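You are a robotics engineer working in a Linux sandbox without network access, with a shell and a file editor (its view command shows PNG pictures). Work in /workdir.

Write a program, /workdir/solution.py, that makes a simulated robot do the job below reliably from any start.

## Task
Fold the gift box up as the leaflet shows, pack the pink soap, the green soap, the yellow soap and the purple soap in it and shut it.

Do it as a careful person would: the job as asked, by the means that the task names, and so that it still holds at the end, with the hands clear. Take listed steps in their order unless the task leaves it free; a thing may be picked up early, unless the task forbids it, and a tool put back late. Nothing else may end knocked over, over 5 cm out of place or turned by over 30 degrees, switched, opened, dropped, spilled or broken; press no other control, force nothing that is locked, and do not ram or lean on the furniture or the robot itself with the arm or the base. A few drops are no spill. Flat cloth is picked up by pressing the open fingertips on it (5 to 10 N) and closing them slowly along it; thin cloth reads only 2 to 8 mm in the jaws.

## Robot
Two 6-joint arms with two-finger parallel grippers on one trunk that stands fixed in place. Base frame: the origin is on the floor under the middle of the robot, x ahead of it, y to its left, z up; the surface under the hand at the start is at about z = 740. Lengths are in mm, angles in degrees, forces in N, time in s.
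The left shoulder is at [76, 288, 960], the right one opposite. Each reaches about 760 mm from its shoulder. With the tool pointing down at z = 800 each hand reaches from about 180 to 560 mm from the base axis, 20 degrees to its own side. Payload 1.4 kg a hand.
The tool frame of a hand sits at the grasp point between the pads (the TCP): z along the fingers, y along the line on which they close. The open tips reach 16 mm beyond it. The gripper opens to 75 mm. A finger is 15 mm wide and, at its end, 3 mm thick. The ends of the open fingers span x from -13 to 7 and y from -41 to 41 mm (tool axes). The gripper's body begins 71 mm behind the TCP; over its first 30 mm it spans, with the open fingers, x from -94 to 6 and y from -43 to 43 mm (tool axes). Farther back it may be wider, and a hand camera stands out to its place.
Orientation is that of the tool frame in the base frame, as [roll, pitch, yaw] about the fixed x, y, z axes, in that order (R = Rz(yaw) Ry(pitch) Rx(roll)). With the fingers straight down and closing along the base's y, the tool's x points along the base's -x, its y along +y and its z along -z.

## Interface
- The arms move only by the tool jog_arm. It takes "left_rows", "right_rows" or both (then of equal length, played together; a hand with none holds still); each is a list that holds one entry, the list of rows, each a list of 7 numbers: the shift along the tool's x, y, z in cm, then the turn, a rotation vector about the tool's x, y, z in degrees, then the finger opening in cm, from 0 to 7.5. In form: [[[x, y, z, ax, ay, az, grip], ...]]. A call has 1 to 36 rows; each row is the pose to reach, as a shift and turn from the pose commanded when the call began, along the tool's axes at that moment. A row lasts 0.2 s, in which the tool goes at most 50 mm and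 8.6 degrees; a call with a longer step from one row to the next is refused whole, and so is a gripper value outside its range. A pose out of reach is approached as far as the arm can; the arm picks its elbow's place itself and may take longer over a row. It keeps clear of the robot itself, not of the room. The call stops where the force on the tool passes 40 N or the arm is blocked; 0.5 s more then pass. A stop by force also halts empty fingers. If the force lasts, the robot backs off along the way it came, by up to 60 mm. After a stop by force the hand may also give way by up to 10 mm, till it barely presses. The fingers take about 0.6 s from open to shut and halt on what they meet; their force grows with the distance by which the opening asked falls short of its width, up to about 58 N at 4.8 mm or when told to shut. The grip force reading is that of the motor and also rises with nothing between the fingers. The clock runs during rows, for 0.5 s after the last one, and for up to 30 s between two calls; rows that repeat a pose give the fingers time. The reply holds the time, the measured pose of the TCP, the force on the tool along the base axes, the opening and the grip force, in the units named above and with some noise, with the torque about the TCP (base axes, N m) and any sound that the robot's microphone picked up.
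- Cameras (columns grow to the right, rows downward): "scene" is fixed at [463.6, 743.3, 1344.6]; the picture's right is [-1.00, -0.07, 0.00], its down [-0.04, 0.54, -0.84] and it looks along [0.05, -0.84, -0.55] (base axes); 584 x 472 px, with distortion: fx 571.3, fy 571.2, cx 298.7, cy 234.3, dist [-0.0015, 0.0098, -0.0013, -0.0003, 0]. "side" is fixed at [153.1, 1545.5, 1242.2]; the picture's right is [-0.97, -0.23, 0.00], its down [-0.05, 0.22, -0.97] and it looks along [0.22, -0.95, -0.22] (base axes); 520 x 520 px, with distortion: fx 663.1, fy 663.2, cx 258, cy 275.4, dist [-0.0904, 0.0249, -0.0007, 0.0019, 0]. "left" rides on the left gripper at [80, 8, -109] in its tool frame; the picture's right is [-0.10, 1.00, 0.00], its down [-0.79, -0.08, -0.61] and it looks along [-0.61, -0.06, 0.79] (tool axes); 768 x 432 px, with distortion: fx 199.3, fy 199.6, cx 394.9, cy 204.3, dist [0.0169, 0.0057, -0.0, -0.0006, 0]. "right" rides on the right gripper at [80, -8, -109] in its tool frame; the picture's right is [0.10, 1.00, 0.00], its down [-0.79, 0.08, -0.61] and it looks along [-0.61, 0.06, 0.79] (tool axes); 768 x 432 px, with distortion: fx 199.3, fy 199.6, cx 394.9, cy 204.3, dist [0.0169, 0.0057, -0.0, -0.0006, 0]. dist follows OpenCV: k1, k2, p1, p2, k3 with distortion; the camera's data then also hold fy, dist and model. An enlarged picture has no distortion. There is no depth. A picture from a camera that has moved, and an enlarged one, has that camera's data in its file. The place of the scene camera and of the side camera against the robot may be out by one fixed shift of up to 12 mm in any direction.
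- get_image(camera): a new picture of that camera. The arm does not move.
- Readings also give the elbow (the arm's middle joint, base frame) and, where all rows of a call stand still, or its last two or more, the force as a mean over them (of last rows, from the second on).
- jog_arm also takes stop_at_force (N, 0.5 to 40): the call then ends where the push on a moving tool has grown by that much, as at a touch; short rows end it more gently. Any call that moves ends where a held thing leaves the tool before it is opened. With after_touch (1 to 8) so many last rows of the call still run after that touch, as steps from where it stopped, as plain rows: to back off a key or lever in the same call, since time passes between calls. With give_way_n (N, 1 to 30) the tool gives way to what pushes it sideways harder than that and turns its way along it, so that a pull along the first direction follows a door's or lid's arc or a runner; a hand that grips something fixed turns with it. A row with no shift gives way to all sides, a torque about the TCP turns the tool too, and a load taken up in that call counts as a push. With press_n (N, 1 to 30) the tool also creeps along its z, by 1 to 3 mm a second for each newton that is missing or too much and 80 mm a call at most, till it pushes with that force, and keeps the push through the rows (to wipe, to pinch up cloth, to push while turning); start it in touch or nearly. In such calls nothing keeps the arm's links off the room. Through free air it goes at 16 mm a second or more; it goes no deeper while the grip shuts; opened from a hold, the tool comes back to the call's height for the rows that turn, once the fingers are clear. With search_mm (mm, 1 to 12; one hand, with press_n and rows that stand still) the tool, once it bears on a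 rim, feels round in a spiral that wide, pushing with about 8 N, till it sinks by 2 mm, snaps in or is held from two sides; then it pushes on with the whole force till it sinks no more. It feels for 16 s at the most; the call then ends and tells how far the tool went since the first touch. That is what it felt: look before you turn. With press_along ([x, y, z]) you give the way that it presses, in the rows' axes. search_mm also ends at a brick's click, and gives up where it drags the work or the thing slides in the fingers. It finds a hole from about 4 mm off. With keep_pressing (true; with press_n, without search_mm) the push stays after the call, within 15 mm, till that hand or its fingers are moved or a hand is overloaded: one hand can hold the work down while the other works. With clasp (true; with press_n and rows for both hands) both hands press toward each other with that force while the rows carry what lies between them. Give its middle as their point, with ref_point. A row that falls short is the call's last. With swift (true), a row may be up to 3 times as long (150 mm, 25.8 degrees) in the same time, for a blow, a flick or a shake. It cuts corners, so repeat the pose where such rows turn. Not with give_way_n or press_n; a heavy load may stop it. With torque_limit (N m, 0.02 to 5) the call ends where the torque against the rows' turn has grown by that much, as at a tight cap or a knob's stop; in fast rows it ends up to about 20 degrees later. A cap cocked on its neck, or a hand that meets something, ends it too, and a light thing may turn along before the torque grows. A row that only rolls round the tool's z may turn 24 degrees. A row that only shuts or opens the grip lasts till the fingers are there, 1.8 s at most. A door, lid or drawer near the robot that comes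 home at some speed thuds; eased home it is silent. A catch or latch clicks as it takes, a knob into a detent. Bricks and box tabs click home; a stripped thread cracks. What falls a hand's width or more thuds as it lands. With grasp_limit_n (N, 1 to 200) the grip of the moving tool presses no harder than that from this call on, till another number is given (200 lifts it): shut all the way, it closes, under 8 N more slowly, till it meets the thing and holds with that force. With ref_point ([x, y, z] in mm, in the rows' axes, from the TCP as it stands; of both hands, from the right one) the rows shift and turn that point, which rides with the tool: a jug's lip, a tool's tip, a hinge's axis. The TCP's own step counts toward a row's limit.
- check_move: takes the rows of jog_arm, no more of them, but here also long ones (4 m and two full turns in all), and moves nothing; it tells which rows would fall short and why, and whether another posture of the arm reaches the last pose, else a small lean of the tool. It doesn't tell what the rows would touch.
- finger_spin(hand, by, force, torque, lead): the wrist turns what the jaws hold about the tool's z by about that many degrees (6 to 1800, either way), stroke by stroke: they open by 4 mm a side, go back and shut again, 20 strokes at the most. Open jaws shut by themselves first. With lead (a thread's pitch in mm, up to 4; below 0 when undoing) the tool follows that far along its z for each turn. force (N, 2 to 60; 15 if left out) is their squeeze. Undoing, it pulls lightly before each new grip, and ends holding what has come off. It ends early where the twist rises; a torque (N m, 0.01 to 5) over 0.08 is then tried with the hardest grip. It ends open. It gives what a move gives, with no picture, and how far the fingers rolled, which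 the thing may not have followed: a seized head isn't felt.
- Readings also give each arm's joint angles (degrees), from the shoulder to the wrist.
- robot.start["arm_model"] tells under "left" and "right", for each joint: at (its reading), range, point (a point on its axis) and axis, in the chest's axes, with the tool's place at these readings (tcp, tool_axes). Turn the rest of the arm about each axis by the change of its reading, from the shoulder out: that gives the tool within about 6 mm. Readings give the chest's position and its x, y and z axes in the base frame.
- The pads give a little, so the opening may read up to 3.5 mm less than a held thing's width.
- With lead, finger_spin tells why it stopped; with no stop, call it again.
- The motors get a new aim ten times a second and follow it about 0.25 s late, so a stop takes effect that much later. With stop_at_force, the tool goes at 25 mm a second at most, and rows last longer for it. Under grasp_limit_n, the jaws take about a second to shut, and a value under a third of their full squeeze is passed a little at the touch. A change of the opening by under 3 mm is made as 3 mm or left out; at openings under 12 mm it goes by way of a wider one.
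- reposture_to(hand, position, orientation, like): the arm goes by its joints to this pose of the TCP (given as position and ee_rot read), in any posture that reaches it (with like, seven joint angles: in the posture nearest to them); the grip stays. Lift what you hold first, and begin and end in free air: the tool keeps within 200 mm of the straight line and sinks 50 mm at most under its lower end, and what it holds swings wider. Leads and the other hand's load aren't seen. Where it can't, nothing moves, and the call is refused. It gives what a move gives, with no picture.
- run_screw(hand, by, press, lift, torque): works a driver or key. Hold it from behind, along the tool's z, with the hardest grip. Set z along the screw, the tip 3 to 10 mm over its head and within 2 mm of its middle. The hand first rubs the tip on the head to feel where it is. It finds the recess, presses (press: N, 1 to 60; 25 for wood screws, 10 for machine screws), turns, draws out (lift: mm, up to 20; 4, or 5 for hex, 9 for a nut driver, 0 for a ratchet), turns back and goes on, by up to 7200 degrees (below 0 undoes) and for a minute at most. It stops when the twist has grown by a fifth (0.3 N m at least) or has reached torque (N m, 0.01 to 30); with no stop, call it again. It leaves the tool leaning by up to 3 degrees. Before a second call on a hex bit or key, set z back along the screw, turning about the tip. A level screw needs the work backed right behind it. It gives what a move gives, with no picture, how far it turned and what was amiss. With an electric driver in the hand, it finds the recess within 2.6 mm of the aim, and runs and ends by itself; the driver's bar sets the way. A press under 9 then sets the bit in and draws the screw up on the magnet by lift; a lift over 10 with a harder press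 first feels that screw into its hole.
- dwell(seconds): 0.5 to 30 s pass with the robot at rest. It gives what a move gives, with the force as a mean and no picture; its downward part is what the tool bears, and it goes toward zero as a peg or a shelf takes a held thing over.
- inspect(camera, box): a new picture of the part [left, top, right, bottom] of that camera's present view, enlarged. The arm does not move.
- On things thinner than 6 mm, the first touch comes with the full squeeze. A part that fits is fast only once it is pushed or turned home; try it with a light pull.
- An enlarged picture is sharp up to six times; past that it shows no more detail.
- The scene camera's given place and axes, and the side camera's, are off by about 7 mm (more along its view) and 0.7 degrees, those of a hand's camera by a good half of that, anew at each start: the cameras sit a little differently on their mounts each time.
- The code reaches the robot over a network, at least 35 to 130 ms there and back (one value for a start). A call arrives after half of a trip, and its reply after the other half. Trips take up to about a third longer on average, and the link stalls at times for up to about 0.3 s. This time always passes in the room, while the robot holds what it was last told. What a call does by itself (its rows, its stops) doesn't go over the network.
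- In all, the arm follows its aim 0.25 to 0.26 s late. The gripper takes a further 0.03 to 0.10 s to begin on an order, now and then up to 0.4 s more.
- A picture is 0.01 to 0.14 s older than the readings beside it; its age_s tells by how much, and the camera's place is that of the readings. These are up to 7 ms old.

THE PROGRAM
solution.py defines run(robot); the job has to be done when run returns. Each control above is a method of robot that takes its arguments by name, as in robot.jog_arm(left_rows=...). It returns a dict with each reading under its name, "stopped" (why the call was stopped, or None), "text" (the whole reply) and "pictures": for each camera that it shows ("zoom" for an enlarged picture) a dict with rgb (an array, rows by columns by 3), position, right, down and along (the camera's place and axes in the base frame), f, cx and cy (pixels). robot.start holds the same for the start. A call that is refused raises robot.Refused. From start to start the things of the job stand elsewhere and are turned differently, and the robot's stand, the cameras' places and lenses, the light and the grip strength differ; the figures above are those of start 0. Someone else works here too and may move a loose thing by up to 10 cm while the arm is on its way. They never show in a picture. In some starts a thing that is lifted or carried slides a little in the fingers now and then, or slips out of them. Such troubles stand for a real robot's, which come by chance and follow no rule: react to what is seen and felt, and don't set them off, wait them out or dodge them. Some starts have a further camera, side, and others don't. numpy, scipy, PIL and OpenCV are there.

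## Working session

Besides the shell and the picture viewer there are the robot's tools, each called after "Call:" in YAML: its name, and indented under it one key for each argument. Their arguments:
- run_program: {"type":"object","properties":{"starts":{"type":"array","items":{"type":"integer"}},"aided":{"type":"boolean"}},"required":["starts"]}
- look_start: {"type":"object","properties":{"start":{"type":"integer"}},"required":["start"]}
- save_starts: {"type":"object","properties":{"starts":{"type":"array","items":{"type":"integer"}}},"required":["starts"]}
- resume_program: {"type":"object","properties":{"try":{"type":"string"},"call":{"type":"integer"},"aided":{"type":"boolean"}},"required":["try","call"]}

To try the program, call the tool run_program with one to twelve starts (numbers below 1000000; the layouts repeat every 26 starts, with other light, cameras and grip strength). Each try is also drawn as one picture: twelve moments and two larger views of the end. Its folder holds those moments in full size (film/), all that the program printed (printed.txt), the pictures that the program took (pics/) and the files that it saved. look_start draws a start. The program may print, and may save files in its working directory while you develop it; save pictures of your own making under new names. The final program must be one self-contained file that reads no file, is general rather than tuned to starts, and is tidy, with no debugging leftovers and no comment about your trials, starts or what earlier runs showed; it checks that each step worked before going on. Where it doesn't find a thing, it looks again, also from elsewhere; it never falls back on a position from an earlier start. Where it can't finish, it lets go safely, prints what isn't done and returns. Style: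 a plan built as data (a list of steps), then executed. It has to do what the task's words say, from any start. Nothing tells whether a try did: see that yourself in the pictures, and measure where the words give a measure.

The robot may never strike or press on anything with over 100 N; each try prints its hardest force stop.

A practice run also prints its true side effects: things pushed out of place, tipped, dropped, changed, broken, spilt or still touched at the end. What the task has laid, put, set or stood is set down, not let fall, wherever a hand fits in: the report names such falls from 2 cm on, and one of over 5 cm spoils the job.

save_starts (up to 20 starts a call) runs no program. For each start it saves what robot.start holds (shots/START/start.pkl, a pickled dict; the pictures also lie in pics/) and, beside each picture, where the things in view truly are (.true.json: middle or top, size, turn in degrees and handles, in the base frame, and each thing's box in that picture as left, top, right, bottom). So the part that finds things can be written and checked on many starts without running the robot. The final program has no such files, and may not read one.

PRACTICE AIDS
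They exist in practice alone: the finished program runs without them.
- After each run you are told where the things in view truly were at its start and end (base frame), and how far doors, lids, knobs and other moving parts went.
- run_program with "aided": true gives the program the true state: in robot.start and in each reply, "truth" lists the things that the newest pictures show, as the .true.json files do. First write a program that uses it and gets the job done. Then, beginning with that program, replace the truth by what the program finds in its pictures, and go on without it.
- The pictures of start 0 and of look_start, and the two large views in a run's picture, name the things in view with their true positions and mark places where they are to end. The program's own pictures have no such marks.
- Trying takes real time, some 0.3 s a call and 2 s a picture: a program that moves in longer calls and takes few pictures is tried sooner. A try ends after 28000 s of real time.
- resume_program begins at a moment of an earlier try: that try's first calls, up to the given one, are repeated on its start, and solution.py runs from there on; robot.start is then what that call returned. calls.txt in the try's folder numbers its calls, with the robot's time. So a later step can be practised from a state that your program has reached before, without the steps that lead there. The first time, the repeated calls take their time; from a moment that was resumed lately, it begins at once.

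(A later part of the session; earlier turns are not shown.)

Call:
run_program:
  starts: [61,38,44,33,34,36,40,41,45]
  aided: true

```text
start 61: the program ran to its end; ended at 482 s after 385 calls; force stops 0; side effects: guest soap0 was dropped, not set down; guest soap1 was dropped, not set down; guest soap2 was dropped, not set down; guest soap3 was dropped, not set down; soap was let fall 8 cm into its place; soap was let fall 7 cm into its place; picture: runs/068_start61/film.png
truly, at the start (base frame, mm): gift box middle [417.0, 64.0, 741.0], turned 5.0 degrees; soap middle [589.0, -236.0, 754.0], turned -100.0 degrees; gift box inside top [417.0, 66.0, 743.0], turned 5.0 degrees; soap middle [522.0, -224.0, 754.0], turned -60.0 degrees; soap middle [456.0, -212.0, 754.0], turned -20.0 degrees; soap middle [389.0, -200.0, 754.0], turned 20.0 degrees; gift box left side middle [307.0, 54.0, 741.0], turned to -0.0 degrees (shut 90.0, open 0.0); gift box left back ear middle [300.0, 139.0, 741.0], turned to 0.0 degrees (shut 90.0, open 0.0); gift box left front ear middle [315.0, -33.0, 741.0], turned to -0.0 degrees (shut 90.0, open 0.0); soap tray middle [489.0, -218.0, 745.0], turned 80.0 degrees; gift box inner wall middle [430.0, -75.0, 741.0], turned to -0.0 degrees (shut 90.0, open 0.0); gift box left lid wing middle [303.0, 224.0, 741.0], turned to 0.0 degrees (shut 90.0, open 0.0); gift box back wall middle [410.0, 150.0, 741.0], turned to -0.0 degrees (shut 90.0, open 0.0); gift box wall top middle [427.0, -48.0, 741.0], turned to -0.0 degrees (shut 90.0, open 0.0); gift box front wall middle [425.0, -21.0, 741.0], turned to -0.0 degrees (shut 90.0, open 0.0); gift box lid middle [402.0, 230.0, 741.0], turned to -0.0 degrees (shut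 90.0, open 0.0)
truly, at the end (base frame, mm): gift box middle [417.0, 64.0, 741.0], turned 5.0 degrees; soap middle [466.0, 142.0, 753.0], turned -158.0 degrees; gift box inside top [417.0, 66.0, 743.0], turned 5.0 degrees; soap middle [279.0, -126.0, 750.0], turned -104.0 degrees; soap middle [481.0, 43.0, 753.0], turned -24.0 degrees; soap middle [302.0, 4.0, 753.0], turned 42.0 degrees; washcloth middle [426.0, 517.0, 761.0], its own corners [[472.0, 461.0, 743.0], [384.0, 521.0, 743.0], [355.0, 631.0, 749.0], [551.0, 521.0, 745.0]], 40% lying open; wing nut middle [511.0, -450.0, 758.0], turned 180.0 degrees; wing nut middle [511.0, -400.0, 758.0], turned 180.0 degrees; wing nut middle [511.0, -500.0, 758.0], turned 180.0 degrees; gift box lid flap middle [395.0, 306.0, 742.0], turned to 0.0 degrees (shut 90.0, open 0.0); wing nut middle [511.0, -550.0, 758.0], turned 180.0 degrees; gift box lid middle [402.0, 230.0, 742.0], turned to -0.1 degrees (shut 90.0, open 0.0); gift box left lid wing middle [303.0, 224.0, 742.0], turned to 0.0 degrees (shut 90.0, open 0.0); soap tray middle [486.0, -219.0, 745.0], turned 80.0 degrees; gift box right lid wing middle [501.0, 242.0, 742.0], turned to 0.0 degrees (shut 90.0, open 0.0)
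truly, parts that move: gift box left side turns from 90 (shut) to 0 (open) degrees: -0 at the start, -0 to 0.6 on the way, 0.1 at the end; gift box left back ear turns from 90 (shut) to 0 (open) degrees: 0 at the start, 0 to 0.1 on the way, 0.1 at the end; gift box left front ear turns from 90 (shut) to 0 (open) degrees: -0 at the start, -0 to -0 on the way, 0 at the end; gift box inner wall turns from 90 (shut) to 0 (open) degrees: -0 at the start, -0 to 0.2 on the way, 0.2 at the end; gift box left lid wing turns from 90 (shut) to 0 (open) degrees: 0 at the start, 0 to 0 on the way, 0 at the end; gift box back wall turns from 90 (shut) to 0 (open) degrees: -0 at the start, -0 to 0.2 on the way, 0 at the end; gift box wall top turns from 90 (shut) to 0 (open) degrees: -0 at the start, -0 to 0.1 on the way, 0.1 at the end; gift box front wall turns from 90 (shut) to 0 (open) degrees: -0 at the start, -0 to 0.5 on the way, 0.1 at the end

start 38: the program ran to its end; ended at 456 s after 380 calls; force stops 0; side effects: guest soap0 was dropped, not set down; guest soap1 was dropped, not set down; guest soap2 was dropped, not set down; soap was let fall 8 cm into its place; soap was let fall 7 cm into its place; soap was let fall 8 cm into its place; picture: runs/068_start38/film.png
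truly, at the start (base frame, mm): gift box middle [432.0, 240.0, 741.0], turned -13.0 degrees; soap middle [272.0, -136.0, 754.0], turned 118.0 degrees; gift box inside top [432.0, 242.0, 743.0], turned -13.0 degrees; soap middle [332.0, -104.0, 754.0], turned 158.0 degrees; soap middle [392.0, -71.0, 754.0], turned -162.0 degrees; soap middle [452.0, -39.0, 754.0], turned -122.0 degrees; gift box left side middle [324.0, 264.0, 741.0], turned to -0.0 degrees (shut 90.0, open 0.0); gift box left front ear middle [305.0, 179.0, 741.0], turned to -0.0 degrees (shut 90.0, open 0.0); gift box front wall middle [413.0, 156.0, 741.0], turned to -0.0 degrees (shut 90.0, open 0.0); gift box left back ear middle [343.0, 348.0, 741.0], turned to 0.0 degrees (shut 90.0, open 0.0); gift box back wall middle [451.0, 324.0, 741.0], turned to -0.0 degrees (shut 90.0, open 0.0); gift box wall top middle [407.0, 130.0, 741.0], turned to -0.0 degrees (shut 90.0, open 0.0); gift box inner wall middle [401.0, 103.0, 741.0], turned to -0.0 degrees (shut 90.0, open 0.0); gift box right side middle [540.0, 216.0, 741.0], turned to -0.0 degrees (shut 90.0, open 0.0); gift box left lid wing middle [372.0, 427.0, 741.0], turned to 0.0 degrees (shut 90.0, open 0.0); gift box lid middle [468.0, 402.0, 741.0], turned to -0.0 degrees (shut 90.0, open 0.0)
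truly, at the end (base frame, mm): gift box middle [432.0, 240.0, 742.0], turned -13.0 degrees; soap middle [425.0, 59.0, 752.0], turned 88.0 degrees; gift box inside top [432.0, 242.0, 743.0], turned -13.0 degrees; soap middle [534.0, 81.0, 750.0], turned 156.0 degrees; soap middle [368.0, 134.0, 753.0], turned 172.0 degrees; soap middle [453.0, -42.0, 754.0], turned -123.0 degrees; gift box left lid wing middle [372.0, 427.0, 742.0], turned to 0.0 degrees (shut 90.0, open 0.0); gift box left back ear middle [343.0, 348.0, 742.0], turned to 0.0 degrees (shut 90.0, open 0.0); gift box lid middle [468.0, 402.0, 741.0], turned to 0.0 degrees (shut 90.0, open 0.0); gift box back wall middle [451.0, 324.0, 742.0], turned to 0.0 degrees (shut 90.0, open 0.0); gift box lid flap middle [485.0, 476.0, 741.0], turned to -0.0 degrees (shut 90.0, open 0.0); wing nut middle [511.0, -400.0, 758.0], turned -180.0 degrees; gift box left side middle [324.0, 264.0, 742.0], turned to 0.0 degrees (shut 90.0, open 0.0); wing nut middle [511.0, -350.0, 758.0], turned -180.0 degrees; gift box right lid wing middle [566.0, 383.0, 742.0], turned to 0.0 degrees (shut 90.0, open 0.0); wing nut middle [511.0, -300.0, 758.0], turned -180.0 degrees
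truly, parts that move: gift box left side turns from 90 (shut) to 0 (open) degrees: -0 at the start, -0 to -0 on the way, 0 at the end; gift box left front ear turns from 90 (shut) to 0 (open) degrees: -0 at the start, -0 to 0.1 on the way, 0.1 at the end; gift box front wall turns from 90 (shut) to 0 (open) degrees: -0 at the start, -0.1 to -0 on the way, -0.1 at the end; gift box left back ear turns from 90 (shut) to 0 (open) degrees: 0 at the start, 0 to 0 on the way, 0 at the end; gift box back wall turns from 90 (shut) to 0 (open) degrees: -0 at the start, -0 to -0 on the way, 0 at the end; gift box wall top turns from 90 (shut) to 0 (open) degrees: -0 at the start, -0 to 0.4 on the way, 0 at the end; gift box inner wall turns from 90 (shut) to 0 (open) degrees: -0 at the start, -0 to 0.3 on the way, 0 at the end; gift box right side turns from 90 (shut) to 0 (open) degrees: -0 at the start, -0 to -0 on the way, -0 at the end

start 44: the program ran to its end; ended at 516 s after 501 calls; force stops 0; side effects: guest soap0 was dropped, not set down; guest soap1 was dropped, not set down; guest soap2 was dropped, not set down; soap was let fall 7 cm into its place; soap was let fall 7 cm into its place; soap was let fall 7 cm into its place; picture: runs/068_start44/film.png
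truly, at the start (base frame, mm): gift box middle [452.0, 226.0, 741.0], turned 32.0 degrees; soap middle [338.0, -49.0, 754.0], turned 70.0 degrees; gift box inside top [451.0, 227.0, 743.0], turned 32.0 degrees; soap middle [402.0, -72.0, 754.0], turned 110.0 degrees; soap middle [466.0, -96.0, 754.0], turned 150.0 degrees; soap middle [530.0, -119.0, 754.0], turned -170.0 degrees; gift box left side middle [359.0, 167.0, 741.0], turned to -0.0 degrees (shut 90.0, open 0.0); gift box left back ear middle [314.0, 239.0, 741.0], turned to 0.0 degrees (shut 90.0, open 0.0); gift box left front ear middle [406.0, 93.0, 741.0], turned to -0.0 degrees (shut 90.0, open 0.0); gift box back wall middle [407.0, 298.0, 741.0], turned to -0.0 degrees (shut 90.0, open 0.0); gift box left lid wing middle [278.0, 315.0, 741.0], turned to 0.0 degrees (shut 90.0, open 0.0); gift box front wall middle [498.0, 153.0, 741.0], turned to -0.0 degrees (shut 90.0, open 0.0); gift box lid middle [364.0, 366.0, 741.0], turned to -0.0 degrees (shut 90.0, open 0.0); gift box wall top middle [513.0, 130.0, 741.0], turned to -0.0 degrees (shut 90.0, open 0.0); gift box inner wall middle [527.0, 107.0, 741.0], turned to -0.0 degrees (shut 90.0, open 0.0); gift box right side middle [546.0, 285.0, 741.0], turned to -0.0 degrees (shut 90.0, open 0.0)
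truly, at the end (base frame, mm): gift box middle [453.0, 226.0, 742.0], turned 32.0 degrees; soap middle [378.0, 52.0, 750.0], turned 36.0 degrees; gift box inside top [452.0, 227.0, 743.0], turned 32.0 degrees; soap middle [475.0, 9.0, 750.0], turned 103.0 degrees; soap middle [326.0, -145.0, 750.0], turned 143.0 degrees; soap middle [528.0, -119.0, 754.0], turned -168.0 degrees; gift box lid flap middle [323.0, 430.0, 742.0], turned to 0.0 degrees (shut 90.0, open 0.0); gift box lid middle [364.0, 366.0, 742.0], turned to 0.0 degrees (shut 90.0, open 0.0); gift box right lid wing middle [446.0, 422.0, 742.0], turned to 0.0 degrees (shut 90.0, open 0.0); gift box left lid wing middle [278.0, 315.0, 742.0], turned to 0.0 degrees (shut 90.0, open 0.0); gift box back wall middle [407.0, 298.0, 742.0], turned to -0.0 degrees (shut 90.0, open 0.0); gift box right back ear middle [500.0, 357.0, 742.0], turned to 0.0 degrees (shut 90.0, open 0.0); wing nut middle [561.0, -450.0, 758.0], turned -180.0 degrees; wing nut middle [561.0, -400.0, 758.0], turned -180.0 degrees; gift box left back ear middle [314.0, 239.0, 742.0], turned to 0.0 degrees (shut 90.0, open 0.0); wing nut middle [561.0, -350.0, 758.0], turned -180.0 degrees
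truly, parts that move: gift box left side turns from 90 (shut) to 0 (open) degrees: -0 at the start, -0 to -0 on the way, -0 at the end; gift box left back ear turns from 90 (shut) to 0 (open) degrees: 0 at the start, 0 to 0 on the way, 0 at the end; gift box left front ear turns from 90 (shut) to 0 (open) degrees: -0 at the start, -0 to -0 on the way, -0 at the end; gift box back wall turns from 90 (shut) to 0 (open) degrees: -0 at the start, -0 to -0 on the way, -0 at the end; gift box left lid wing turns from 90 (shut) to 0 (open) degrees: 0 at the start, 0 to 0 on the way, 0 at the end; gift box front wall turns from 90 (shut) to 0 (open) degrees: -0 at the start, -0 to -0 on the way, -0 at the end; gift box lid turns from 90 (shut) to 0 (open) degrees: -0 at the start, -0 to -0 on the way, 0 at the end; gift box wall top turns from 90 (shut) to 0 (open) degrees: -0 at the start, -0 to -0 on the way, -0 at the end

start 33: the program ran to its end; ended at 1493 s after 1187 calls; force stops 0; side effects: none; picture: runs/068_start33/film.png
truly, at the start (base frame, mm): gift box middle [490.0, 179.0, 741.0], turned -90.0 degrees; soap middle [404.0, -28.0, 754.0], turned -24.0 degrees; gift box inside top [491.0, 179.0, 743.0], turned -90.0 degrees; soap middle [376.0, -90.0, 754.0], turned 16.0 degrees; soap middle [348.0, -152.0, 754.0], turned 56.0 degrees; soap middle [320.0, -214.0, 754.0], turned 96.0 degrees; soap tray middle [362.0, -121.0, 745.0], turned 156.0 degrees; gift box inner wall middle [350.0, 179.0, 741.0], turned to -0.0 degrees (shut 90.0, open 0.0); gift box wall top middle [377.0, 179.0, 741.0], turned to -0.0 degrees (shut 90.0, open 0.0); gift box right front ear middle [402.0, 69.0, 741.0], turned to -0.0 degrees (shut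 90.0, open 0.0); gift box front wall middle [404.0, 179.0, 741.0], turned to -0.0 degrees (shut 90.0, open 0.0); gift box right side middle [490.0, 68.0, 741.0], turned to -0.0 degrees (shut 90.0, open 0.0); gift box left front ear middle [402.0, 290.0, 741.0], turned to -0.0 degrees (shut 90.0, open 0.0); wing nut middle [561.0, -300.0, 758.0], turned 180.0 degrees; gift box left side middle [490.0, 290.0, 741.0], turned to -0.0 degrees (shut 90.0, open 0.0); wing nut middle [561.0, -350.0, 758.0], turned 180.0 degrees
truly, at the end (base frame, mm): gift box middle [350.0, 123.0, 741.0], turned 2.0 degrees; soap middle [312.0, 101.0, 753.0], turned 129.0 degrees; gift box inside top [350.0, 125.0, 743.0], turned 2.0 degrees; soap middle [332.0, 144.0, 753.0], turned 154.0 degrees; soap middle [367.0, 107.0, 753.0], turned -142.0 degrees; soap middle [390.0, 146.0, 753.0], turned -122.0 degrees; washcloth middle [476.0, 617.0, 761.0], its own corners [[522.0, 561.0, 743.0], [434.0, 621.0, 743.0], [405.0, 731.0, 749.0], [601.0, 621.0, 745.0]], 40% lying open; wing nut middle [561.0, -450.0, 758.0], turned 180.0 degrees; wing nut middle [561.0, -400.0, 758.0], turned 180.0 degrees; wing nut middle [561.0, -350.0, 758.0], turned 180.0 degrees; gift box back wall middle [348.0, 186.0, 766.0], turned to 87.5 degrees (shut 90.0, open 0.0); wing nut middle [561.0, -300.0, 758.0], turned 180.0 degrees; gift box right back ear middle [408.0, 184.0, 766.0], turned to 89.4 degrees (shut 90.0, open 0.0); gift box left back ear middle [289.0, 180.0, 765.0], turned to 89.4 degrees (shut 90.0, open 0.0); gift box lid middle [350.0, 130.0, 788.0], turned to 94.2 degrees (shut 90.0, open 0.0); gift box right lid wing middle [432.0, 131.0, 770.0], turned to 91.9 degrees (shut 90.0,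 open 0.0)
truly, parts that move: gift box inner wall turns from 90 (shut) to 0 (open) degrees: -0 at the start, -0 to 112.2 on the way, 89.1 at the end; gift box wall top turns from 90 (shut) to 0 (open) degrees: -0 at the start, -0.3 to 92.6 on the way, 90 at the end; gift box right front ear turns from 90 (shut) to 0 (open) degrees: -0 at the start, -7.1 to 139.8 on the way, 89.6 at the end; gift box front wall turns from 90 (shut) to 0 (open) degrees: -0 at the start, -0.8 to 90.6 on the way, 89.4 at the end; gift box right side turns from 90 (shut) to 0 (open) degrees: -0 at the start, -0 to 137.9 on the way, 89.8 at the end; gift box left front ear turns from 90 (shut) to 0 (open) degrees: -0 at the start, -6.8 to 140.9 on the way, 89.6 at the end; gift box left side turns from 90 (shut) to 0 (open) degrees: -0 at the start, -0 to 137.8 on the way, 90.1 at the end; gift box left back ear turns from 90 (shut) to 0 (open) degrees: 0 at the start, -6.8 to 155.6 on the way, 89.4 at the end

start 34: the program ran to its end; ended at 1257 s after 940 calls; force stops 0; side effects: none; picture: runs/068_start34/film.png
truly, at the start (base frame, mm): gift box middle [437.0, 77.0, 741.0], turned -89.0 degrees; soap middle [447.0, -210.0, 754.0], turned -93.0 degrees; gift box inside top [438.0, 77.0, 743.0], turned -89.0 degrees; soap middle [379.0, -207.0, 754.0], turned -53.0 degrees; soap middle [311.0, -203.0, 754.0], turned -13.0 degrees; soap middle [243.0, -200.0, 754.0], turned 27.0 degrees; soap tray middle [345.0, -205.0, 745.0], turned 87.0 degrees; gift box inner wall middle [296.0, 74.0, 741.0], turned to 0.0 degrees (shut 90.0, open 0.0); gift box wall top middle [323.0, 75.0, 741.0], turned to -0.0 degrees (shut 90.0, open 0.0); gift box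 right front ear middle [351.0, -35.0, 741.0], turned to -0.0 degrees (shut 90.0, open 0.0); gift box front wall middle [351.0, 75.0, 741.0], turned to -0.0 degrees (shut 90.0, open 0.0); gift box left front ear middle [347.0, 186.0, 741.0], turned to -0.0 degrees (shut 90.0, open 0.0); gift box right side middle [438.0, -34.0, 741.0], turned to -0.0 degrees (shut 90.0, open 0.0); gift box left side middle [435.0, 187.0, 741.0], turned to -0.0 degrees (shut 90.0, open 0.0); gift box right back ear middle [524.0, -32.0, 741.0], turned to 0.0 degrees (shut 90.0, open 0.0); gift box back wall middle [522.0, 78.0, 741.0], turned to -0.0 degrees (shut 90.0, open 0.0)
truly, at the end (base frame, mm): gift box middle [332.0, 109.0, 741.0], turned -9.0 degrees; soap middle [288.0, 99.0, 753.0], turned 49.0 degrees; gift box inside top [332.0, 111.0, 743.0], turned -9.0 degrees; soap middle [318.0, 134.0, 753.0], turned 83.0 degrees; soap middle [345.0, 87.0, 753.0], turned 129.0 degrees; soap middle [378.0, 126.0, 753.0], turned 3.0 degrees; washcloth middle [426.0, 517.0, 760.0], its own corners [[472.0, 461.0, 743.0], [384.0, 521.0, 743.0], [355.0, 631.0, 749.0], [551.0, 521.0, 745.0]], 40% lying open; wing nut middle [511.0, -450.0, 758.0], turned 180.0 degrees; wing nut middle [511.0, -500.0, 758.0], turned 180.0 degrees; wing nut middle [511.0, -400.0, 758.0], turned 180.0 degrees; wing nut middle [511.0, -550.0, 758.0], turned 180.0 degrees; soap tray middle [345.0, -205.0, 745.0], turned 87.0 degrees; gift box back wall middle [342.0, 171.0, 766.0], turned to 87.5 degrees (shut 90.0, open 0.0); gift box left back ear middle [282.0, 176.0, 766.0], turned to 89.4 degrees (shut 90.0, open 0.0); gift box right back ear middle [400.0, 158.0, 766.0], turned to 89.4 degrees (shut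 90.0, open 0.0); parts holder middle [629.0, -475.0, 750.0], turned -90.0 degrees
truly, parts that move: gift box inner wall turns from 90 (shut) to 0 (open) degrees: 0 at the start, 0 to 115.9 on the way, 88.8 at the end; gift box wall top turns from 90 (shut) to 0 (open) degrees: -0 at the start, -0.3 to 92.4 on the way, 90.3 at the end; gift box right front ear turns from 90 (shut) to 0 (open) degrees: -0 at the start, -8.1 to 145.6 on the way, 89.6 at the end; gift box front wall turns from 90 (shut) to 0 (open) degrees: -0 at the start, -0.6 to 90.9 on the way, 89.4 at the end; gift box left front ear turns from 90 (shut) to 0 (open) degrees: -0 at the start, -9.9 to 144.6 on the way, 89.6 at the end; gift box right side turns from 90 (shut) to 0 (open) degrees: -0 at the start, -0 to 138.4 on the way, 89.6 at the end; gift box left side turns from 90 (shut) to 0 (open) degrees: -0 at the start, -0 to 139.3 on the way, 89.4 at the end; gift box right back ear turns from 90 (shut) to 0 (open) degrees: 0 at the start, -8.1 to 157.2 on the way, 89.4 at the end

start 36: the program ran to its end; ended at 1201 s after 940 calls; force stops 0; side effects: none; picture: runs/068_start36/film.png
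truly, at the start (base frame, mm): gift box middle [470.0, 127.0, 741.0], turned 79.0 degrees; soap middle [395.0, -256.0, 754.0], turned 89.0 degrees; gift box inside top [469.0, 127.0, 743.0], turned 79.0 degrees; soap middle [463.0, -257.0, 754.0], turned 129.0 degrees; soap middle [531.0, -258.0, 754.0], turned 169.0 degrees; soap middle [599.0, -258.0, 754.0], turned -151.0 degrees; gift box left lid wing middle [285.0, 62.0, 741.0], turned to 0.0 degrees (shut 90.0, open 0.0); gift box left back ear middle [365.0, 35.0, 741.0], turned to 0.0 degrees (shut 90.0, open 0.0); gift box lid middle [307.0, 159.0, 741.0], turned to -0.0 degrees (shut 90.0, open 0.0); gift box lid flap middle [233.0, 174.0, 741.0], turned to 0.0 degrees (shut 90.0, open 0.0); gift box back wall middle [386.0, 143.0, 741.0], turned to -0.0 degrees (shut 90.0, open 0.0); gift box left side middle [449.0, 18.0, 741.0], turned to -0.0 degrees (shut 90.0, open 0.0); gift box right lid wing middle [324.0, 257.0, 741.0], turned to 0.0 degrees (shut 90.0, open 0.0); gift box right back ear middle [408.0, 251.0, 741.0], turned to 0.0 degrees (shut 90.0, open 0.0); gift box left front ear middle [535.0, 1.0, 741.0], turned to -0.0 degrees (shut 90.0, open 0.0); gift box front wall middle [555.0, 110.0, 741.0], turned to -0.0 degrees (shut 90.0, open 0.0)
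truly, at the end (base frame, mm): gift box middle [440.0, 45.0, 741.0], turned 20.0 degrees; soap middle [409.0, 15.0, 753.0], turned -112.0 degrees; gift box inside top [439.0, 47.0, 743.0], turned 20.0 degrees; soap middle [418.0, 59.0, 753.0], turned -76.0 degrees; soap middle [463.0, 34.0, 753.0], turned -31.0 degrees; soap middle [473.0, 79.0, 753.0], turned 17.0 degrees; washcloth middle [426.0, 517.0, 761.0], its own corners [[472.0, 461.0, 743.0], [384.0, 521.0, 743.0], [355.0, 631.0, 749.0], [551.0, 521.0, 745.0]], 40% lying open; wing nut middle [511.0, -450.0, 758.0], turned 180.0 degrees; wing nut middle [511.0, -500.0, 758.0], turned 180.0 degrees; wing nut middle [511.0, -400.0, 758.0], turned 180.0 degrees; wing nut middle [511.0, -550.0, 758.0], turned 180.0 degrees; soap tray middle [497.0, -257.0, 745.0], turned -91.0 degrees; parts holder middle [629.0, -475.0, 750.0], turned -90.0 degrees; short wall middle [659.0, -450.0, 773.0], turned 180.0 degrees; long wall middle [659.0, -500.0, 773.0], turned 180.0 degrees; short wall middle [659.0, -400.0, 773.0], turned 180.0 degrees
truly, parts that move: gift box left lid wing turns from 90 (shut) to 0 (open) degrees: 0 at the start, 0 to 164.1 on the way, 93.2 at the end; gift box left back ear turns from 90 (shut) to 0 (open) degrees: 0 at the start, -9.3 to 156.5 on the way, 89.4 at the end; gift box lid turns from 90 (shut) to 0 (open) degrees: -0 at the start, -0.2 to 94.5 on the way, 94.5 at the end; gift box lid flap turns from 90 (shut) to 0 (open) degrees: 0 at the start, 0 to 120.6 on the way, 85.2 at the end; gift box back wall turns from 90 (shut) to 0 (open) degrees: -0 at the start, -0.4 to 90.6 on the way, 87.5 at the end; gift box left side turns from 90 (shut) to 0 (open) degrees: -0 at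 the start, -0 to 139 on the way, 89.5 at the end; gift box right lid wing turns from 90 (shut) to 0 (open) degrees: 0 at the start, 0 to 163.6 on the way, 92.3 at the end; gift box right back ear turns from 90 (shut) to 0 (open) degrees: 0 at the start, -10 to 160.6 on the way, 89.4 at the end

start 40: the program ran to its end; ended at 1359 s after 1009 calls; force stops 0; side effects: none; picture: runs/068_start40/film.png
truly, at the start (base frame, mm): gift box middle [505.0, 202.0, 741.0], turned 132.0 degrees; soap middle [617.0, -94.0, 754.0], turned -86.0 degrees; gift box inside top [504.0, 201.0, 743.0], turned 132.0 degrees; soap middle [549.0, -99.0, 754.0], turned -46.0 degrees; soap middle [482.0, -103.0, 754.0], turned -6.0 degrees; soap middle [414.0, -107.0, 754.0], turned 34.0 degrees; gift box right lid wing middle [313.0, 163.0, 741.0], turned to 0.0 degrees (shut 90.0, open 0.0); gift box right back ear middle [368.0, 227.0, 741.0], turned to 0.0 degrees (shut 90.0, open 0.0); gift box lid middle [382.0, 91.0, 741.0], turned to -0.0 degrees (shut 90.0, open 0.0); gift box back wall middle [442.0, 145.0, 741.0], turned to -0.0 degrees (shut 90.0, open 0.0); gift box right side middle [431.0, 284.0, 741.0], turned to -0.0 degrees (shut 90.0, open 0.0); gift box lid flap middle [326.0, 40.0, 741.0], turned to 0.0 degrees (shut 90.0, open 0.0); gift box left lid wing middle [447.0, 15.0, 741.0], turned to 0.0 degrees (shut 90.0, open 0.0); wing nut middle [561.0, -450.0, 758.0], turned 180.0 degrees; gift box left back ear middle [516.0, 63.0, 741.0], turned to 0.0 degrees (shut 90.0, open 0.0); gift box right front ear middle [496.0, 343.0, 741.0], turned to -0.0 degrees (shut 90.0, open 0.0)
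truly, at the end (base frame, mm): gift box middle [433.0, 53.0, 741.0], turned 18.0 degrees; soap middle [400.0, 23.0, 753.0], turned 32.0 degrees; gift box inside top [432.0, 55.0, 743.0], turned 18.0 degrees; soap middle [411.0, 69.0, 753.0], turned 97.0 degrees; soap middle [454.0, 42.0, 753.0], turned 162.0 degrees; soap middle [465.0, 88.0, 753.0], turned -163.0 degrees; washcloth middle [476.0, 617.0, 761.0], its own corners [[522.0, 561.0, 743.0], [434.0, 621.0, 743.0], [405.0, 731.0, 749.0], [601.0, 621.0, 745.0]], 40% lying open; wing nut middle [561.0, -450.0, 758.0], turned 180.0 degrees; wing nut middle [561.0, -400.0, 758.0], turned 180.0 degrees; wing nut middle [561.0, -350.0, 758.0], turned 180.0 degrees; wing nut middle [561.0, -300.0, 758.0], turned 180.0 degrees; parts holder middle [679.0, -375.0, 750.0], turned -90.0 degrees; long wall middle [709.0, -450.0, 773.0], turned 180.0 degrees; long wall middle [709.0, -400.0, 773.0], turned 180.0 degrees; short wall middle [709.0, -350.0, 773.0], turned 180.0 degrees; short wall middle [709.0, -300.0, 773.0], turned 180.0 degrees
truly, parts that move: gift box right lid wing turns from 90 (shut) to 0 (open) degrees: 0 at the start, 0 to 163.5 on the way, 91.7 at the end; gift box right back ear turns from 90 (shut) to 0 (open) degrees: 0 at the start, -7.5 to 156.3 on the way, 89.4 at the end; gift box lid turns from 90 (shut) to 0 (open) degrees: -0 at the start, -0.3 to 94.3 on the way, 94.3 at the end; gift box back wall turns from 90 (shut) to 0 (open) degrees: -0 at the start, -0.3 to 90.5 on the way, 87.5 at the end; gift box right side turns from 90 (shut) to 0 (open) degrees: -0 at the start, -0 to 138.1 on the way, 89.7 at the end; gift box lid flap turns from 90 (shut) to 0 (open) degrees: 0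 at the start, 0 to 122.5 on the way, 85.3 at the end; gift box left lid wing turns from 90 (shut) to 0 (open) degrees: 0 at the start, 0 to 158.5 on the way, 89.9 at the end; gift box left back ear turns from 90 (shut) to 0 (open) degrees: 0 at the start, -7.4 to 156.3 on the way, 89.4 at the end

start 41: the program ran to its end; ended at 1358 s after 964 calls; force stops 0; side effects: none; picture: runs/068_start41/film.png
truly, at the start (base frame, mm): gift box middle [499.0, 68.0, 741.0], turned -8.0 degrees; soap middle [593.0, -292.0, 754.0], turned -123.0 degrees; gift box inside top [500.0, 70.0, 743.0], turned -8.0 degrees; soap middle [536.0, -255.0, 754.0], turned -83.0 degrees; soap middle [480.0, -217.0, 754.0], turned -43.0 degrees; soap middle [423.0, -180.0, 754.0], turned -3.0 degrees; gift box left side middle [390.0, 84.0, 741.0], turned to -0.0 degrees (shut 90.0, open 0.0); gift box left back ear middle [402.0, 168.0, 741.0], turned to 0.0 degrees (shut 90.0, open 0.0); gift box left front ear middle [378.0, -3.0, 741.0], turned to -0.0 degrees (shut 90.0, open 0.0); gift box left lid wing middle [424.0, 249.0, 741.0], turned to 0.0 degrees (shut 90.0, open 0.0); gift box front wall middle [488.0, -17.0, 741.0], turned to -0.0 degrees (shut 90.0, open 0.0); gift box back wall middle [511.0, 153.0, 741.0], turned to -0.0 degrees (shut 90.0, open 0.0); gift box wall top middle [484.0, -44.0, 741.0], turned to -0.0 degrees (shut 90.0, open 0.0); gift box inner wall middle [480.0, -70.0, 741.0], turned to -0.0 degrees (shut 90.0, open 0.0); gift box lid middle [522.0, 233.0, 741.0], turned to -0.0 degrees (shut 90.0, open 0.0); wing nut middle [561.0, -550.0, 758.0], turned 180.0 degrees
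truly, at the end (base frame, mm): gift box middle [452.0, 50.0, 741.0], turned 19.0 degrees; soap middle [422.0, 23.0, 753.0], turned -115.0 degrees; gift box inside top [451.0, 52.0, 743.0], turned 19.0 degrees; soap middle [429.0, 67.0, 753.0], turned 46.0 degrees; soap middle [472.0, 37.0, 753.0], turned 50.0 degrees; soap middle [484.0, 85.0, 753.0], turned 158.0 degrees; washcloth middle [476.0, 517.0, 761.0], its own corners [[522.0, 461.0, 743.0], [434.0, 521.0, 743.0], [405.0, 631.0, 749.0], [601.0, 521.0, 745.0]], 40% lying open; wing nut middle [561.0, -550.0, 758.0], turned 180.0 degrees; wing nut middle [561.0, -500.0, 758.0], turned 180.0 degrees; wing nut middle [561.0, -450.0, 758.0], turned 180.0 degrees; wing nut middle [561.0, -400.0, 758.0], turned 180.0 degrees; soap tray middle [510.0, -236.0, 745.0], turned 57.0 degrees
truly, parts that move: gift box left side turns from 90 (shut) to 0 (open) degrees: -0 at the start, -0 to 138.7 on the way, 89.5 at the end; gift box left back ear turns from 90 (shut) to 0 (open) degrees: 0 at the start, -8.8 to 160.8 on the way, 89.4 at the end; gift box left front ear turns from 90 (shut) to 0 (open) degrees: -0 at the start, -8.8 to 151.5 on the way, 89.6 at the end; gift box left lid wing turns from 90 (shut) to 0 (open) degrees: 0 at the start, 0 to 162.9 on the way, 91.7 at the end; gift box front wall turns from 90 (shut) to 0 (open) degrees: -0 at the start, -0.4 to 90.8 on the way, 89.4 at the end; gift box back wall turns from 90 (shut) to 0 (open) degrees: -0 at the start, -0.6 to 90.6 on the way, 87.5 at the end; gift box wall top turns from 90 (shut) to 0 (open) degrees: -0 at the start, -0.3 to 93.3 on the way, 91.3 at the end; gift box inner wall turns from 90 (shut) to 0 (open) degrees: -0 at the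 start, -0 to 114.5 on the way, 87.9 at the end

start 45: the program ran to its end; ended at 1029 s after 787 calls; force stops 0; side effects: none; picture: runs/068_start45/film.png
truly, at the start (base frame, mm): gift box middle [477.0, 80.0, 741.0], turned -42.0 degrees; soap middle [379.0, -188.0, 754.0], turned 89.0 degrees; gift box inside top [478.0, 81.0, 743.0], turned -42.0 degrees; soap middle [447.0, -189.0, 754.0], turned 129.0 degrees; soap middle [515.0, -190.0, 754.0], turned 169.0 degrees; soap middle [583.0, -191.0, 754.0], turned -151.0 degrees; gift box left front ear middle [336.0, 89.0, 741.0], turned to -0.0 degrees (shut 90.0, open 0.0); gift box inner wall middle [383.0, -24.0, 741.0], turned to -0.0 degrees (shut 90.0, open 0.0); gift box wall top middle [401.0, -4.0, 741.0], turned to -0.0 degrees (shut 90.0, open 0.0); gift box front wall middle [419.0, 16.0, 741.0], turned to -0.0 degrees (shut 90.0, open 0.0); gift box left side middle [394.0, 154.0, 741.0], turned to -0.0 degrees (shut 90.0, open 0.0); gift box left back ear middle [451.0, 217.0, 741.0], turned to 0.0 degrees (shut 90.0, open 0.0); soap tray middle [481.0, -189.0, 745.0], turned -91.0 degrees; gift box right front ear middle [501.0, -59.0, 741.0], turned to -0.0 degrees (shut 90.0, open 0.0); gift box back wall middle [534.0, 144.0, 741.0], turned to -0.0 degrees (shut 90.0, open 0.0); gift box right side middle [559.0, 6.0, 741.0], turned to -0.0 degrees (shut 90.0, open 0.0)
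truly, at the end (base frame, mm): gift box middle [546.0, 117.0, 742.0], turned 66.0 degrees; soap middle [379.0, -188.0, 754.0], turned 89.0 degrees; gift box inside top [544.0, 118.0, 743.0], turned 66.0 degrees; soap middle [447.0, -189.0, 754.0], turned 129.0 degrees; soap middle [515.0, -190.0, 754.0], turned 169.0 degrees; soap middle [583.0, -191.0, 754.0], turned -151.0 degrees; gift box lid flap middle [333.0, 214.0, 758.0], turned to 55.7 degrees (shut 90.0, open 0.0); gift box right lid wing middle [426.0, 262.0, 759.0], turned to 90.8 degrees (shut 90.0, open 0.0); wing nut middle [561.0, -450.0, 758.0], turned 180.0 degrees; gift box lid middle [395.0, 186.0, 741.0], turned to 0.0 degrees (shut 90.0, open 0.0); wing nut middle [561.0, -400.0, 758.0], turned 180.0 degrees; wing nut middle [561.0, -500.0, 758.0], turned 180.0 degrees; wing nut middle [561.0, -550.0, 758.0], turned 180.0 degrees; washcloth middle [476.0, 517.0, 761.0], its own corners [[522.0, 461.0, 743.0], [434.0, 521.0, 743.0], [405.0, 631.0, 749.0], [601.0, 521.0, 745.0]], 40% lying open; gift box left lid wing middle [358.0, 113.0, 759.0], turned to 90.5 degrees (shut 90.0, open 0.0); gift box right back ear middle [517.0, 196.0, 766.0], turned to 89.0 degrees (shut 90.0, open 0.0)
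truly, parts that move: gift box left front ear turns from 90 (shut) to 0 (open) degrees: -0 at the start, -7.3 to 143.3 on the way, 89.6 at the end; gift box inner wall turns from 90 (shut) to 0 (open) degrees: -0 at the start, -0 to 111 on the way, 85.1 at the end; gift box wall top turns from 90 (shut) to 0 (open) degrees: -0 at the start, -0.3 to 95.1 on the way, 94.1 at the end; gift box front wall turns from 90 (shut) to 0 (open) degrees: -0 at the start, -0.6 to 90.6 on the way, 89.4 at the end; gift box left side turns from 90 (shut) to 0 (open) degrees: -0 at the start, -0 to 138 on the way, 89.7 at the end; gift box left back ear turns from 90 (shut) to 0 (open) degrees: 0 at the start, -7.2 to 160 on the way, 91.6 at the end; gift box right front ear turns from 90 (shut) to 0 (open) degrees: -0 at the start, -8.8 to 141.2 on the way, 89.6 at the end; gift box back wall turns from 90 (shut) to 0 (open) degrees: -0 at the start, -0.4 to 0.6 on the way, -0 at the end
Stopped: the yellow soap is nowhere to be seen. Not done: raise the back wall, pack the pink soap, pack the green soap, pack the yellow soap, pack the purple soap, shut the lid
```

```bash
cd /workdir && python3 tmp/sum.py 068 33 34 36 40 41 45 | cut -c1-220
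```

```text
## 068_start33 
  repeats: {'fold the left side up': 4, 'slide to': 9, 'fold the right side up': 4, 'fold the right back ear in': 2, 'fold the right wing up': 4, 'fold the left wing up': 4} unsure 2 clicks 2
  end front=89 top=90 inner=89 back=88 s+=90 s-=90 fe+=90 fe-=90 be+=89 be-=89 w+=92 w-=93 lid=94 flap=86
## 068_start34 
  repeats: {'fold the left side up': 4, 'slide to': 5, 'fold the right side up': 4} unsure 2 clicks 2
  end front=89 top=90 inner=89 back=88 s+=90 s-=89 fe+=90 fe-=90 be+=89 be-=89 w+=92 w-=91 lid=95 flap=85
## 068_start36 
  repeats: {'fold the right side up': 4, 'slide to': 4, 'fold the left side up': 4} unsure 0 clicks 2
    roll the front wall ov |  639 TEXT stopped in row 10 (right hand): the held thing left the tool; the commanded pose is now the measured one
  end front=89 top=91 inner=88 back=88 s+=90 s-=90 fe+=90 fe-=90 be+=89 be-=89 w+=92 w-=93 lid=94 flap=85
## 068_start40 
  repeats: {'slide to': 6, 'fold the right side up': 4, 'fold the left side up': 4, 'fold the left wing up': 4, 'fold the right wing up': 4} unsure 0 clicks 2
    roll the front wall ov |  733 TEXT stopped in row 10 (right hand): the held thing left the tool; the commanded pose is now the measured one
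  end front=89 top=93 inner=86 back=88 s+=90 s-=90 fe+=90 fe-=90 be+=89 be-=89 w+=92 w-=90 lid=94 flap=85
## 068_start41 
  repeats: {'slide to': 6, 'fold the left side up': 4, 'fold the right side up': 4, 'fold the left wing up': 4, 'fold the right wing up': 4} unsure 2 clicks 2
  end front=89 top=91 inner=88 back=88 s+=90 s-=90 fe+=90 fe-=90 be+=89 be-=89 w+=91 w-=92 lid=94 flap=86
## 068_start45 Stopped: the yellow soap is nowhere to be seen. Not done: raise the back wall, pack the pink soap, pack the green soap, pack the yellow soap, pack the purple soap, shut the lid
  repeats: {'slide to': 5, 'fold the left side up': 4, 'fold the right side up': 4} unsure 1 clicks 2
    fold the flap up | 1023 STUCK the yellow soap is nowhere to be seen
  end front=89 top=94 inner=85 back=-0 s+=90 s-=90 fe+=90 fe-=90 be+=89 be-=92 w+=91 w-=90 lid=0 flap=56
```

```bash
cd /workdir && cat src/e_soaps.py src/i_packing.py src/z_plan.py
```

```text
# ---------------------------------------------------------------- seeing the soaps

SOAP_RADIUS, SOAP_HEIGHT = 19.0, 20.0
SOAP_TOP = TABLE + SOAP_HEIGHT + 3.5  # lying on the tray or in the box
HOLDING, RELEASING, TAKING = 25.0, 48.0, 58.0  # finger openings for a soap
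HUES = {'pink': 352, 'green': 153, 'yellow': 44, 'purple': 273}


def square(middle, reach, step):
    """A level grid of points round a place, at the height of the soaps' tops."""
    x, y = np.mgrid[-reach:reach + 1:step, -reach:reach + 1:step]
    return np.dstack([x + middle[0], y + middle[1], np.full(x.shape, SOAP_TOP)])


def ring_mean(image, radius, width, waves=0):
    """The mean of an image on a ring round each point, weighted by so many waves along it."""
    x, y = np.mgrid[-22:23, -22:23]
    ring = np.exp(-((np.hypot(x, y) - radius) / width) ** 2 / 2)
    return signal.fftconvolve(image, ring / ring.sum() * np.exp(-1j * waves * np.arctan2(y, x)), 'same')


def soaps_in(view, middle, reach):
    """The soaps that a view shows round a place, known by their round tops and their flowers."""
    points = square(middle, reach, 1)
    rgb = sample(view.rgb, view.pixels(points))
    shades = np.log(rgb + 25)
    white = shades.min(2)
    spread = ring_mean(white ** 2, 9.5, 1.5) - ring_mean(white, 9.5, 1.5) ** 2
    flower = 2 * abs(ring_mean(white, 9.5, 1.5, 5)) ** 2 / (spread.real + 0.002)
    along_x, along_y = np.gradient(shades, axis=(0, 1))
    slopes = ((along_x + 1j * along_y) ** 2).sum(2)
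    score = flower + ring_mean(slopes / (abs(slopes) + 0.001), SOAP_RADIUS - 0.5, 0.8, 2).real
    peaks = np.argwhere((score > 0.75) & (score == ndimage.maximum_filter(score, 41)))
    found = {}
    for peak in sorted(map(tuple, peaks), key=score.__getitem__):
        rim = abs(norm(points - points[peak]) - 16) < 1
        hue, saturation, _ = cv2.cvtColor(np.median(rgb[rim], 0)[None, None], cv2.COLOR_RGB2HSV)[0, 0]
        colour = min(HUES, key=lambda name: abs(wrapped(HUES[name] - hue)))
        dev.peak(points[peak], score[peak], flower[peak], hue, saturation)  #D
        if saturation > 0.2 and abs(wrapped(HUES[colour] - hue)) < 28:
            found[colour] = points[peak]
    return found


# ---------------------------------------------------------------- the packing

SPOTS = np.mgrid[-49:50:3, -23:29:3].reshape(2, -1).T.astype(float)  # clear of the wings and the flap

# Points on the outside of two fingers that release a soap, from their end.
FINGERS = np.array([(x, side * (RELEASING / 2 + np.interp(back, [0, 30, 75], [2.5, 8, 25])), -back)
                    for back in range(0, 64, 3) for side in (-1, 1)
                    for x in np.linspace(-6 - 0.85 * back, 6, 4)])


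@dataclass(frozen=True)
class Pack(Step):
    """Fetch a soap and set it down in the box, on the free spot nearest to its slot."""
    colour: str
    slot: tuple
    in_turn = True

    def __str__(self):
        return f'pack the {self.colour} soap'

    def done(self, work):
        return self.colour in work.packed

    def prepare(self, work):
        if self.colour not in work.soaps:
            work.find_soap(self.colour)

    def arm(self, work):
        return min(work.arms, key=lambda arm: norm(arm.base - work.soaps[self.colour]))

    def taking(self, work):
        """The best aim at which open fingers stand round the soap, or None."""
        arm, top = self.arm(work), work.soaps[self.colour]
        things = [(*(other - UP * SOAP_HEIGHT / 2), SOAP_RADIUS)
                  for colour, other in work.soaps.items() if colour != self.colour]
        things = np.vstack([np.pad(work.box.points(), ((0, 0), (0, 1))), *things])
        best, best_value = None, -np.inf
        for closing, tilt in itertools.product(range(0, 360, 10), range(-42, 1, 3)):
            aim = Aim(top - UP * (SOAP_HEIGHT - 7), leaning(0, 0, closing, tilt), TAKING)
            spare = min(arm.spare(aim), arm.spare(above(aim, 30)))
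            if spare > 0:
                balls = arm.balls(aim)
                high = balls[balls[:, 2] - balls[:, 3] > TABLE + 60]
                room = min(apart(balls, things) + 6, work.table.clearance(high[:, :3], high[:, 3]).min())
                value = min(spare, room, GOOD) - 0.2 * abs(tilt + 20) + 0.1 * (spare + min(room, 20))
                if room > 0 and value > best_value:
                    best, best_value = aim, value
        return best

    @staticmethod
    def room(axes, spots, neighbours):
        """How well fingers that release a soap at each spot keep off the walls and the other soaps."""
        points = FINGERS @ axes.T + UP * (CARD + 5)
        inside, low = (spots[:, None] + points[points[:, 2] < height, :2]
                       for height in (RIM + 3, CARD + SOAP_HEIGHT + 2))
        gaps = [([83, 50] - abs(inside - [0, 2])).min((1, 2))]
        for place in neighbours:
            gaps += [norm(low - place).min(1) - SOAP_RADIUS - 3, norm(spots - place) - 2 * SOAP_RADIUS - 6]
        return np.minimum(np.min(gaps, axis=0), 0)

    def options(self, work):
        taking = self.taking(work)
        if not taking:
            return []
        held = np.degrees(np.arccos(-taking.axes[2, 2]))
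        turns = [(leaning(0, 0, closing, -tilt), abs(tilt - held)) for closing in range(0, 360, 15)
                 for tilt in (28, 20, 12, 4) if abs(tilt - held) < 24]
        rooms = np.array([self.room(axes, SPOTS, work.packed.values()) for axes, _ in turns])
        best = (np.sort(rooms, axis=0)[-6:].mean(0) - 0.1 * norm(SPOTS - self.slot)).argmax()
        ways = []
        for (axes, askew), room in zip(turns, rooms[:, best]):
            aim = Aim(vec(*SPOTS[best], CARD + 5), axes, HOLDING)
            if room > -5:
                ways.append(Way(0.15 * askew - 2 * room, [above(aim, 62), aim.but(gap=RELEASING)],
                                (aim,), self.arm(work)))
        return [(ways,)]

    def fetch(self, work, hand):
        def approach():
            aim = self.taking(work)
            if not aim:
                raise Setback(f'the {self.colour} soap is out of reach')
            return aim, arm.lifted(aim, 75)

        arm = hand.arm
        work.find_soap(self.colour)
        for _ in range(4):
            expected = work.soaps[self.colour]
            aim, over = approach()
            work.travel(arm, over)
            work.find_soap(self.colour)
            if norm(work.soaps[self.colour] - expected) < 12 and self.arm(work) is arm:
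                aim = aim.shifted(work.soaps[self.colour] - expected)
                work.move({arm: [above(aim, 24)]})
                work.settle(arm)
                work.move({arm: [aim]})
                dev.soap('round', work, arm, self.colour)  #D
                return work.take_up(arm, aim.but(gap=HOLDING))
        raise Setback(f'the {self.colour} soap does not stay where it is')

    def act(self, work, hand):
        aim, = hand.placed(hand.way.detail)
        work.set_down(hand.arm, aim)
        dev.soap('set', work, hand.arm, self.colour)  #D
        work.soaps[self.colour] = vec(*aim.point[:2], SOAP_TOP)

    def check(self, work):
        work.look()
        work.find_soap(self.colour)


# ---------------------------------------------------------------- the plan

# The stages come in this order; the steps within one stage may come in any.
PLAN = [
    [Pinch(name, along=0, length=48.2, squeeze=13.5, over=142, rest=74)
     for name in ('left side', 'right side')],
    [Ear(name, over=152, rest=75) for name in ('left front ear', 'right front ear')]
    + [Ear(name, over=165, rest=75) for name in ('left back ear', 'right back ear')],
    [FrontWall()],
    [Roll(), Lock()],
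    [Pinch(name, along=180, length=40.3, squeeze=12, over=162, rest=86)
     for name in ('left wing', 'right wing')],
    [Pinch('flap', along=0, length=40.3, squeeze=16.5, over=100, rest=45)],
    [Ear(name, over=160, rest=86) for name in ('left back ear', 'right back ear')],
    [BackWall()],
    [Pack('pink', (-40, -17)), Pack('green', (-16, 23)), Pack('yellow', (16, -17)), Pack('purple', (40, 23))],
    [Shut()],
]
MOST_SETBACKS = 6


def attempt(work, step, choice):
    """Bring the hands up to the box, make sure that it still lies so, and do the step."""
    planned = work.box
    hands = [Hand(work, arm, way) for arm, way in choice]
    work.park(*(work.arms if len(hands) == 2 else [work.other(hands[0].arm)]))
    step.fetch(work, *hands)
    [dev.log('  way', hand.arm.name, [d for d in hand.way.detail if np.isscalar(d)], 'cost', float(hand.way.cost), 'rating', rating(work, hand.arm, hand.way, work.box.pose[None])) for hand in hands]  #D
    goals = {hand.arm: hand.way.aims[0].placed(*hand.frame) for hand in hands}
    for arm in work.lower_first(goals):
        if arm in goals:
            work.travel(arm, goals[arm])
    if not work.look(moving_on=False) or work.box.distance(planned) > 20:
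        raise Setback('the box is not where it was')
    hands = [Hand(work, arm, way) for arm, way in choice]
    for hand in hands:
        hand.follow(hand.way.aims[0])
        work.settle(hand.arm)
    step.act(work, *hands)
    work.tries[step] += 1
    if len(hands) == 2:
        work.park(*work.arms)
    step.check(work)


def next_move(work, steps, later):
    """One of the steps and how to do it, or else a slide toward a place where one can be done."""
    if steps[0].in_turn:
        steps, later = steps[:1], steps[1:] + later
    for step in steps:
        step.prepare(work)
        least = DOABLE + 2 * min(work.setbacks[step], 2)
        if choice := best_ways(work, step, work.box.pose, least):
            return step, choice
    for step in later:
        step.prepare(work)
    turning = max(work.box.angles['left side'], work.box.angles['right side']) > 55
    for least in (GOOD, FAIR, DOABLE + 0.3):
        if leg := first_leg(work, steps, later, Slide(turning), least):
            arm, way, poses = leg
            return Slide(turning, poses), [(arm, way)]
    for step in steps:
        if choice := best_ways(work, step, work.box.pose, 0.5):
            return step, choice
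    raise Setback('there is no good place for the box')


def complete(work, stage, next_stage=()):
    """Work at a stage until the pictures show all its steps done."""
    for _ in range(15 * len(stage)):
        steps = [step for step in stage if not step.done(work)]
        if not steps:
            return
        step = steps[0]
        if work.tries[step] >= step.most_tries or work.setbacks[step] >= MOST_SETBACKS:
            break
        try:
            step, choice = next_move(work, steps, list(next_stage))
            dev.step(work, step)  #D
            attempt(work, step, choice)
        except Setback as setback:
            dev.log('SETBACK', setback)  #D
            work.setbacks[step if step in stage else steps[0]] += 1
            work.withdraw()
            step.check(work)
    raise Stuck(f'it did not work to {step}')


def run(robot):
    dev.take(robot.start.get('truth'))  #D
    work, left = Workplace(robot), list(PLAN)
    try:
        work.get_ready()
        while left:
            dev.mark(work, len(PLAN) - len(left))  #D
            complete(work, *left[:2])
            left.pop(0)
    except (Stuck, Setback, robot.Refused) as trouble:
        dev.log('STUCK', trouble)  #D
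        undone = [str(step) for stage in left for step in stage if not (work.box and step.done(work))]
        print(f'Stopped: {trouble}. Not done:', ', '.join(dict.fromkeys(undone)))
    work.withdraw()
```

```bash
cd /workdir && for s in 61 38 44; do echo == $s; grep -E 'DROP|parked|FAIL' runs/068_start$s/printed.txt | cut -c1-260; done
```

```text
== 61
== 38
== 44
```

```bash
cd /workdir && cat lg; ls runs/068_start61 | head -20; for s in 61 38 44; do echo == $s; W=300 ./lg 068 $s 'DROP|parked|FAIL' 60; done
```

```text
#!/bin/bash
# lg RUN START FROM [N]
sed -n "/$3/,\$p" /workdir/runs/$1_start$2/log.txt | grep -v "stops so far\|settled" | sed 's/np.float64//g; s/array(\[\], dtype=float64)//; s/array//; s/look \[\([0-9]*\), [0-9, ]*\]/look \1/; s/  */ /g' | cut -c1-${W:-190} | head -${4:-30}
calls.txt
film
film.png
hist.pkl
log.txt
pics
printed.txt
solution.py
v001.pkl
v002.pkl
v003.pkl
v004.pkl
v005.pkl
v006.pkl
v007.pkl
v008.pkl
v009.pkl
v010.pkl
v011.pkl
v012.pkl
== 61
== 38
== 44
```

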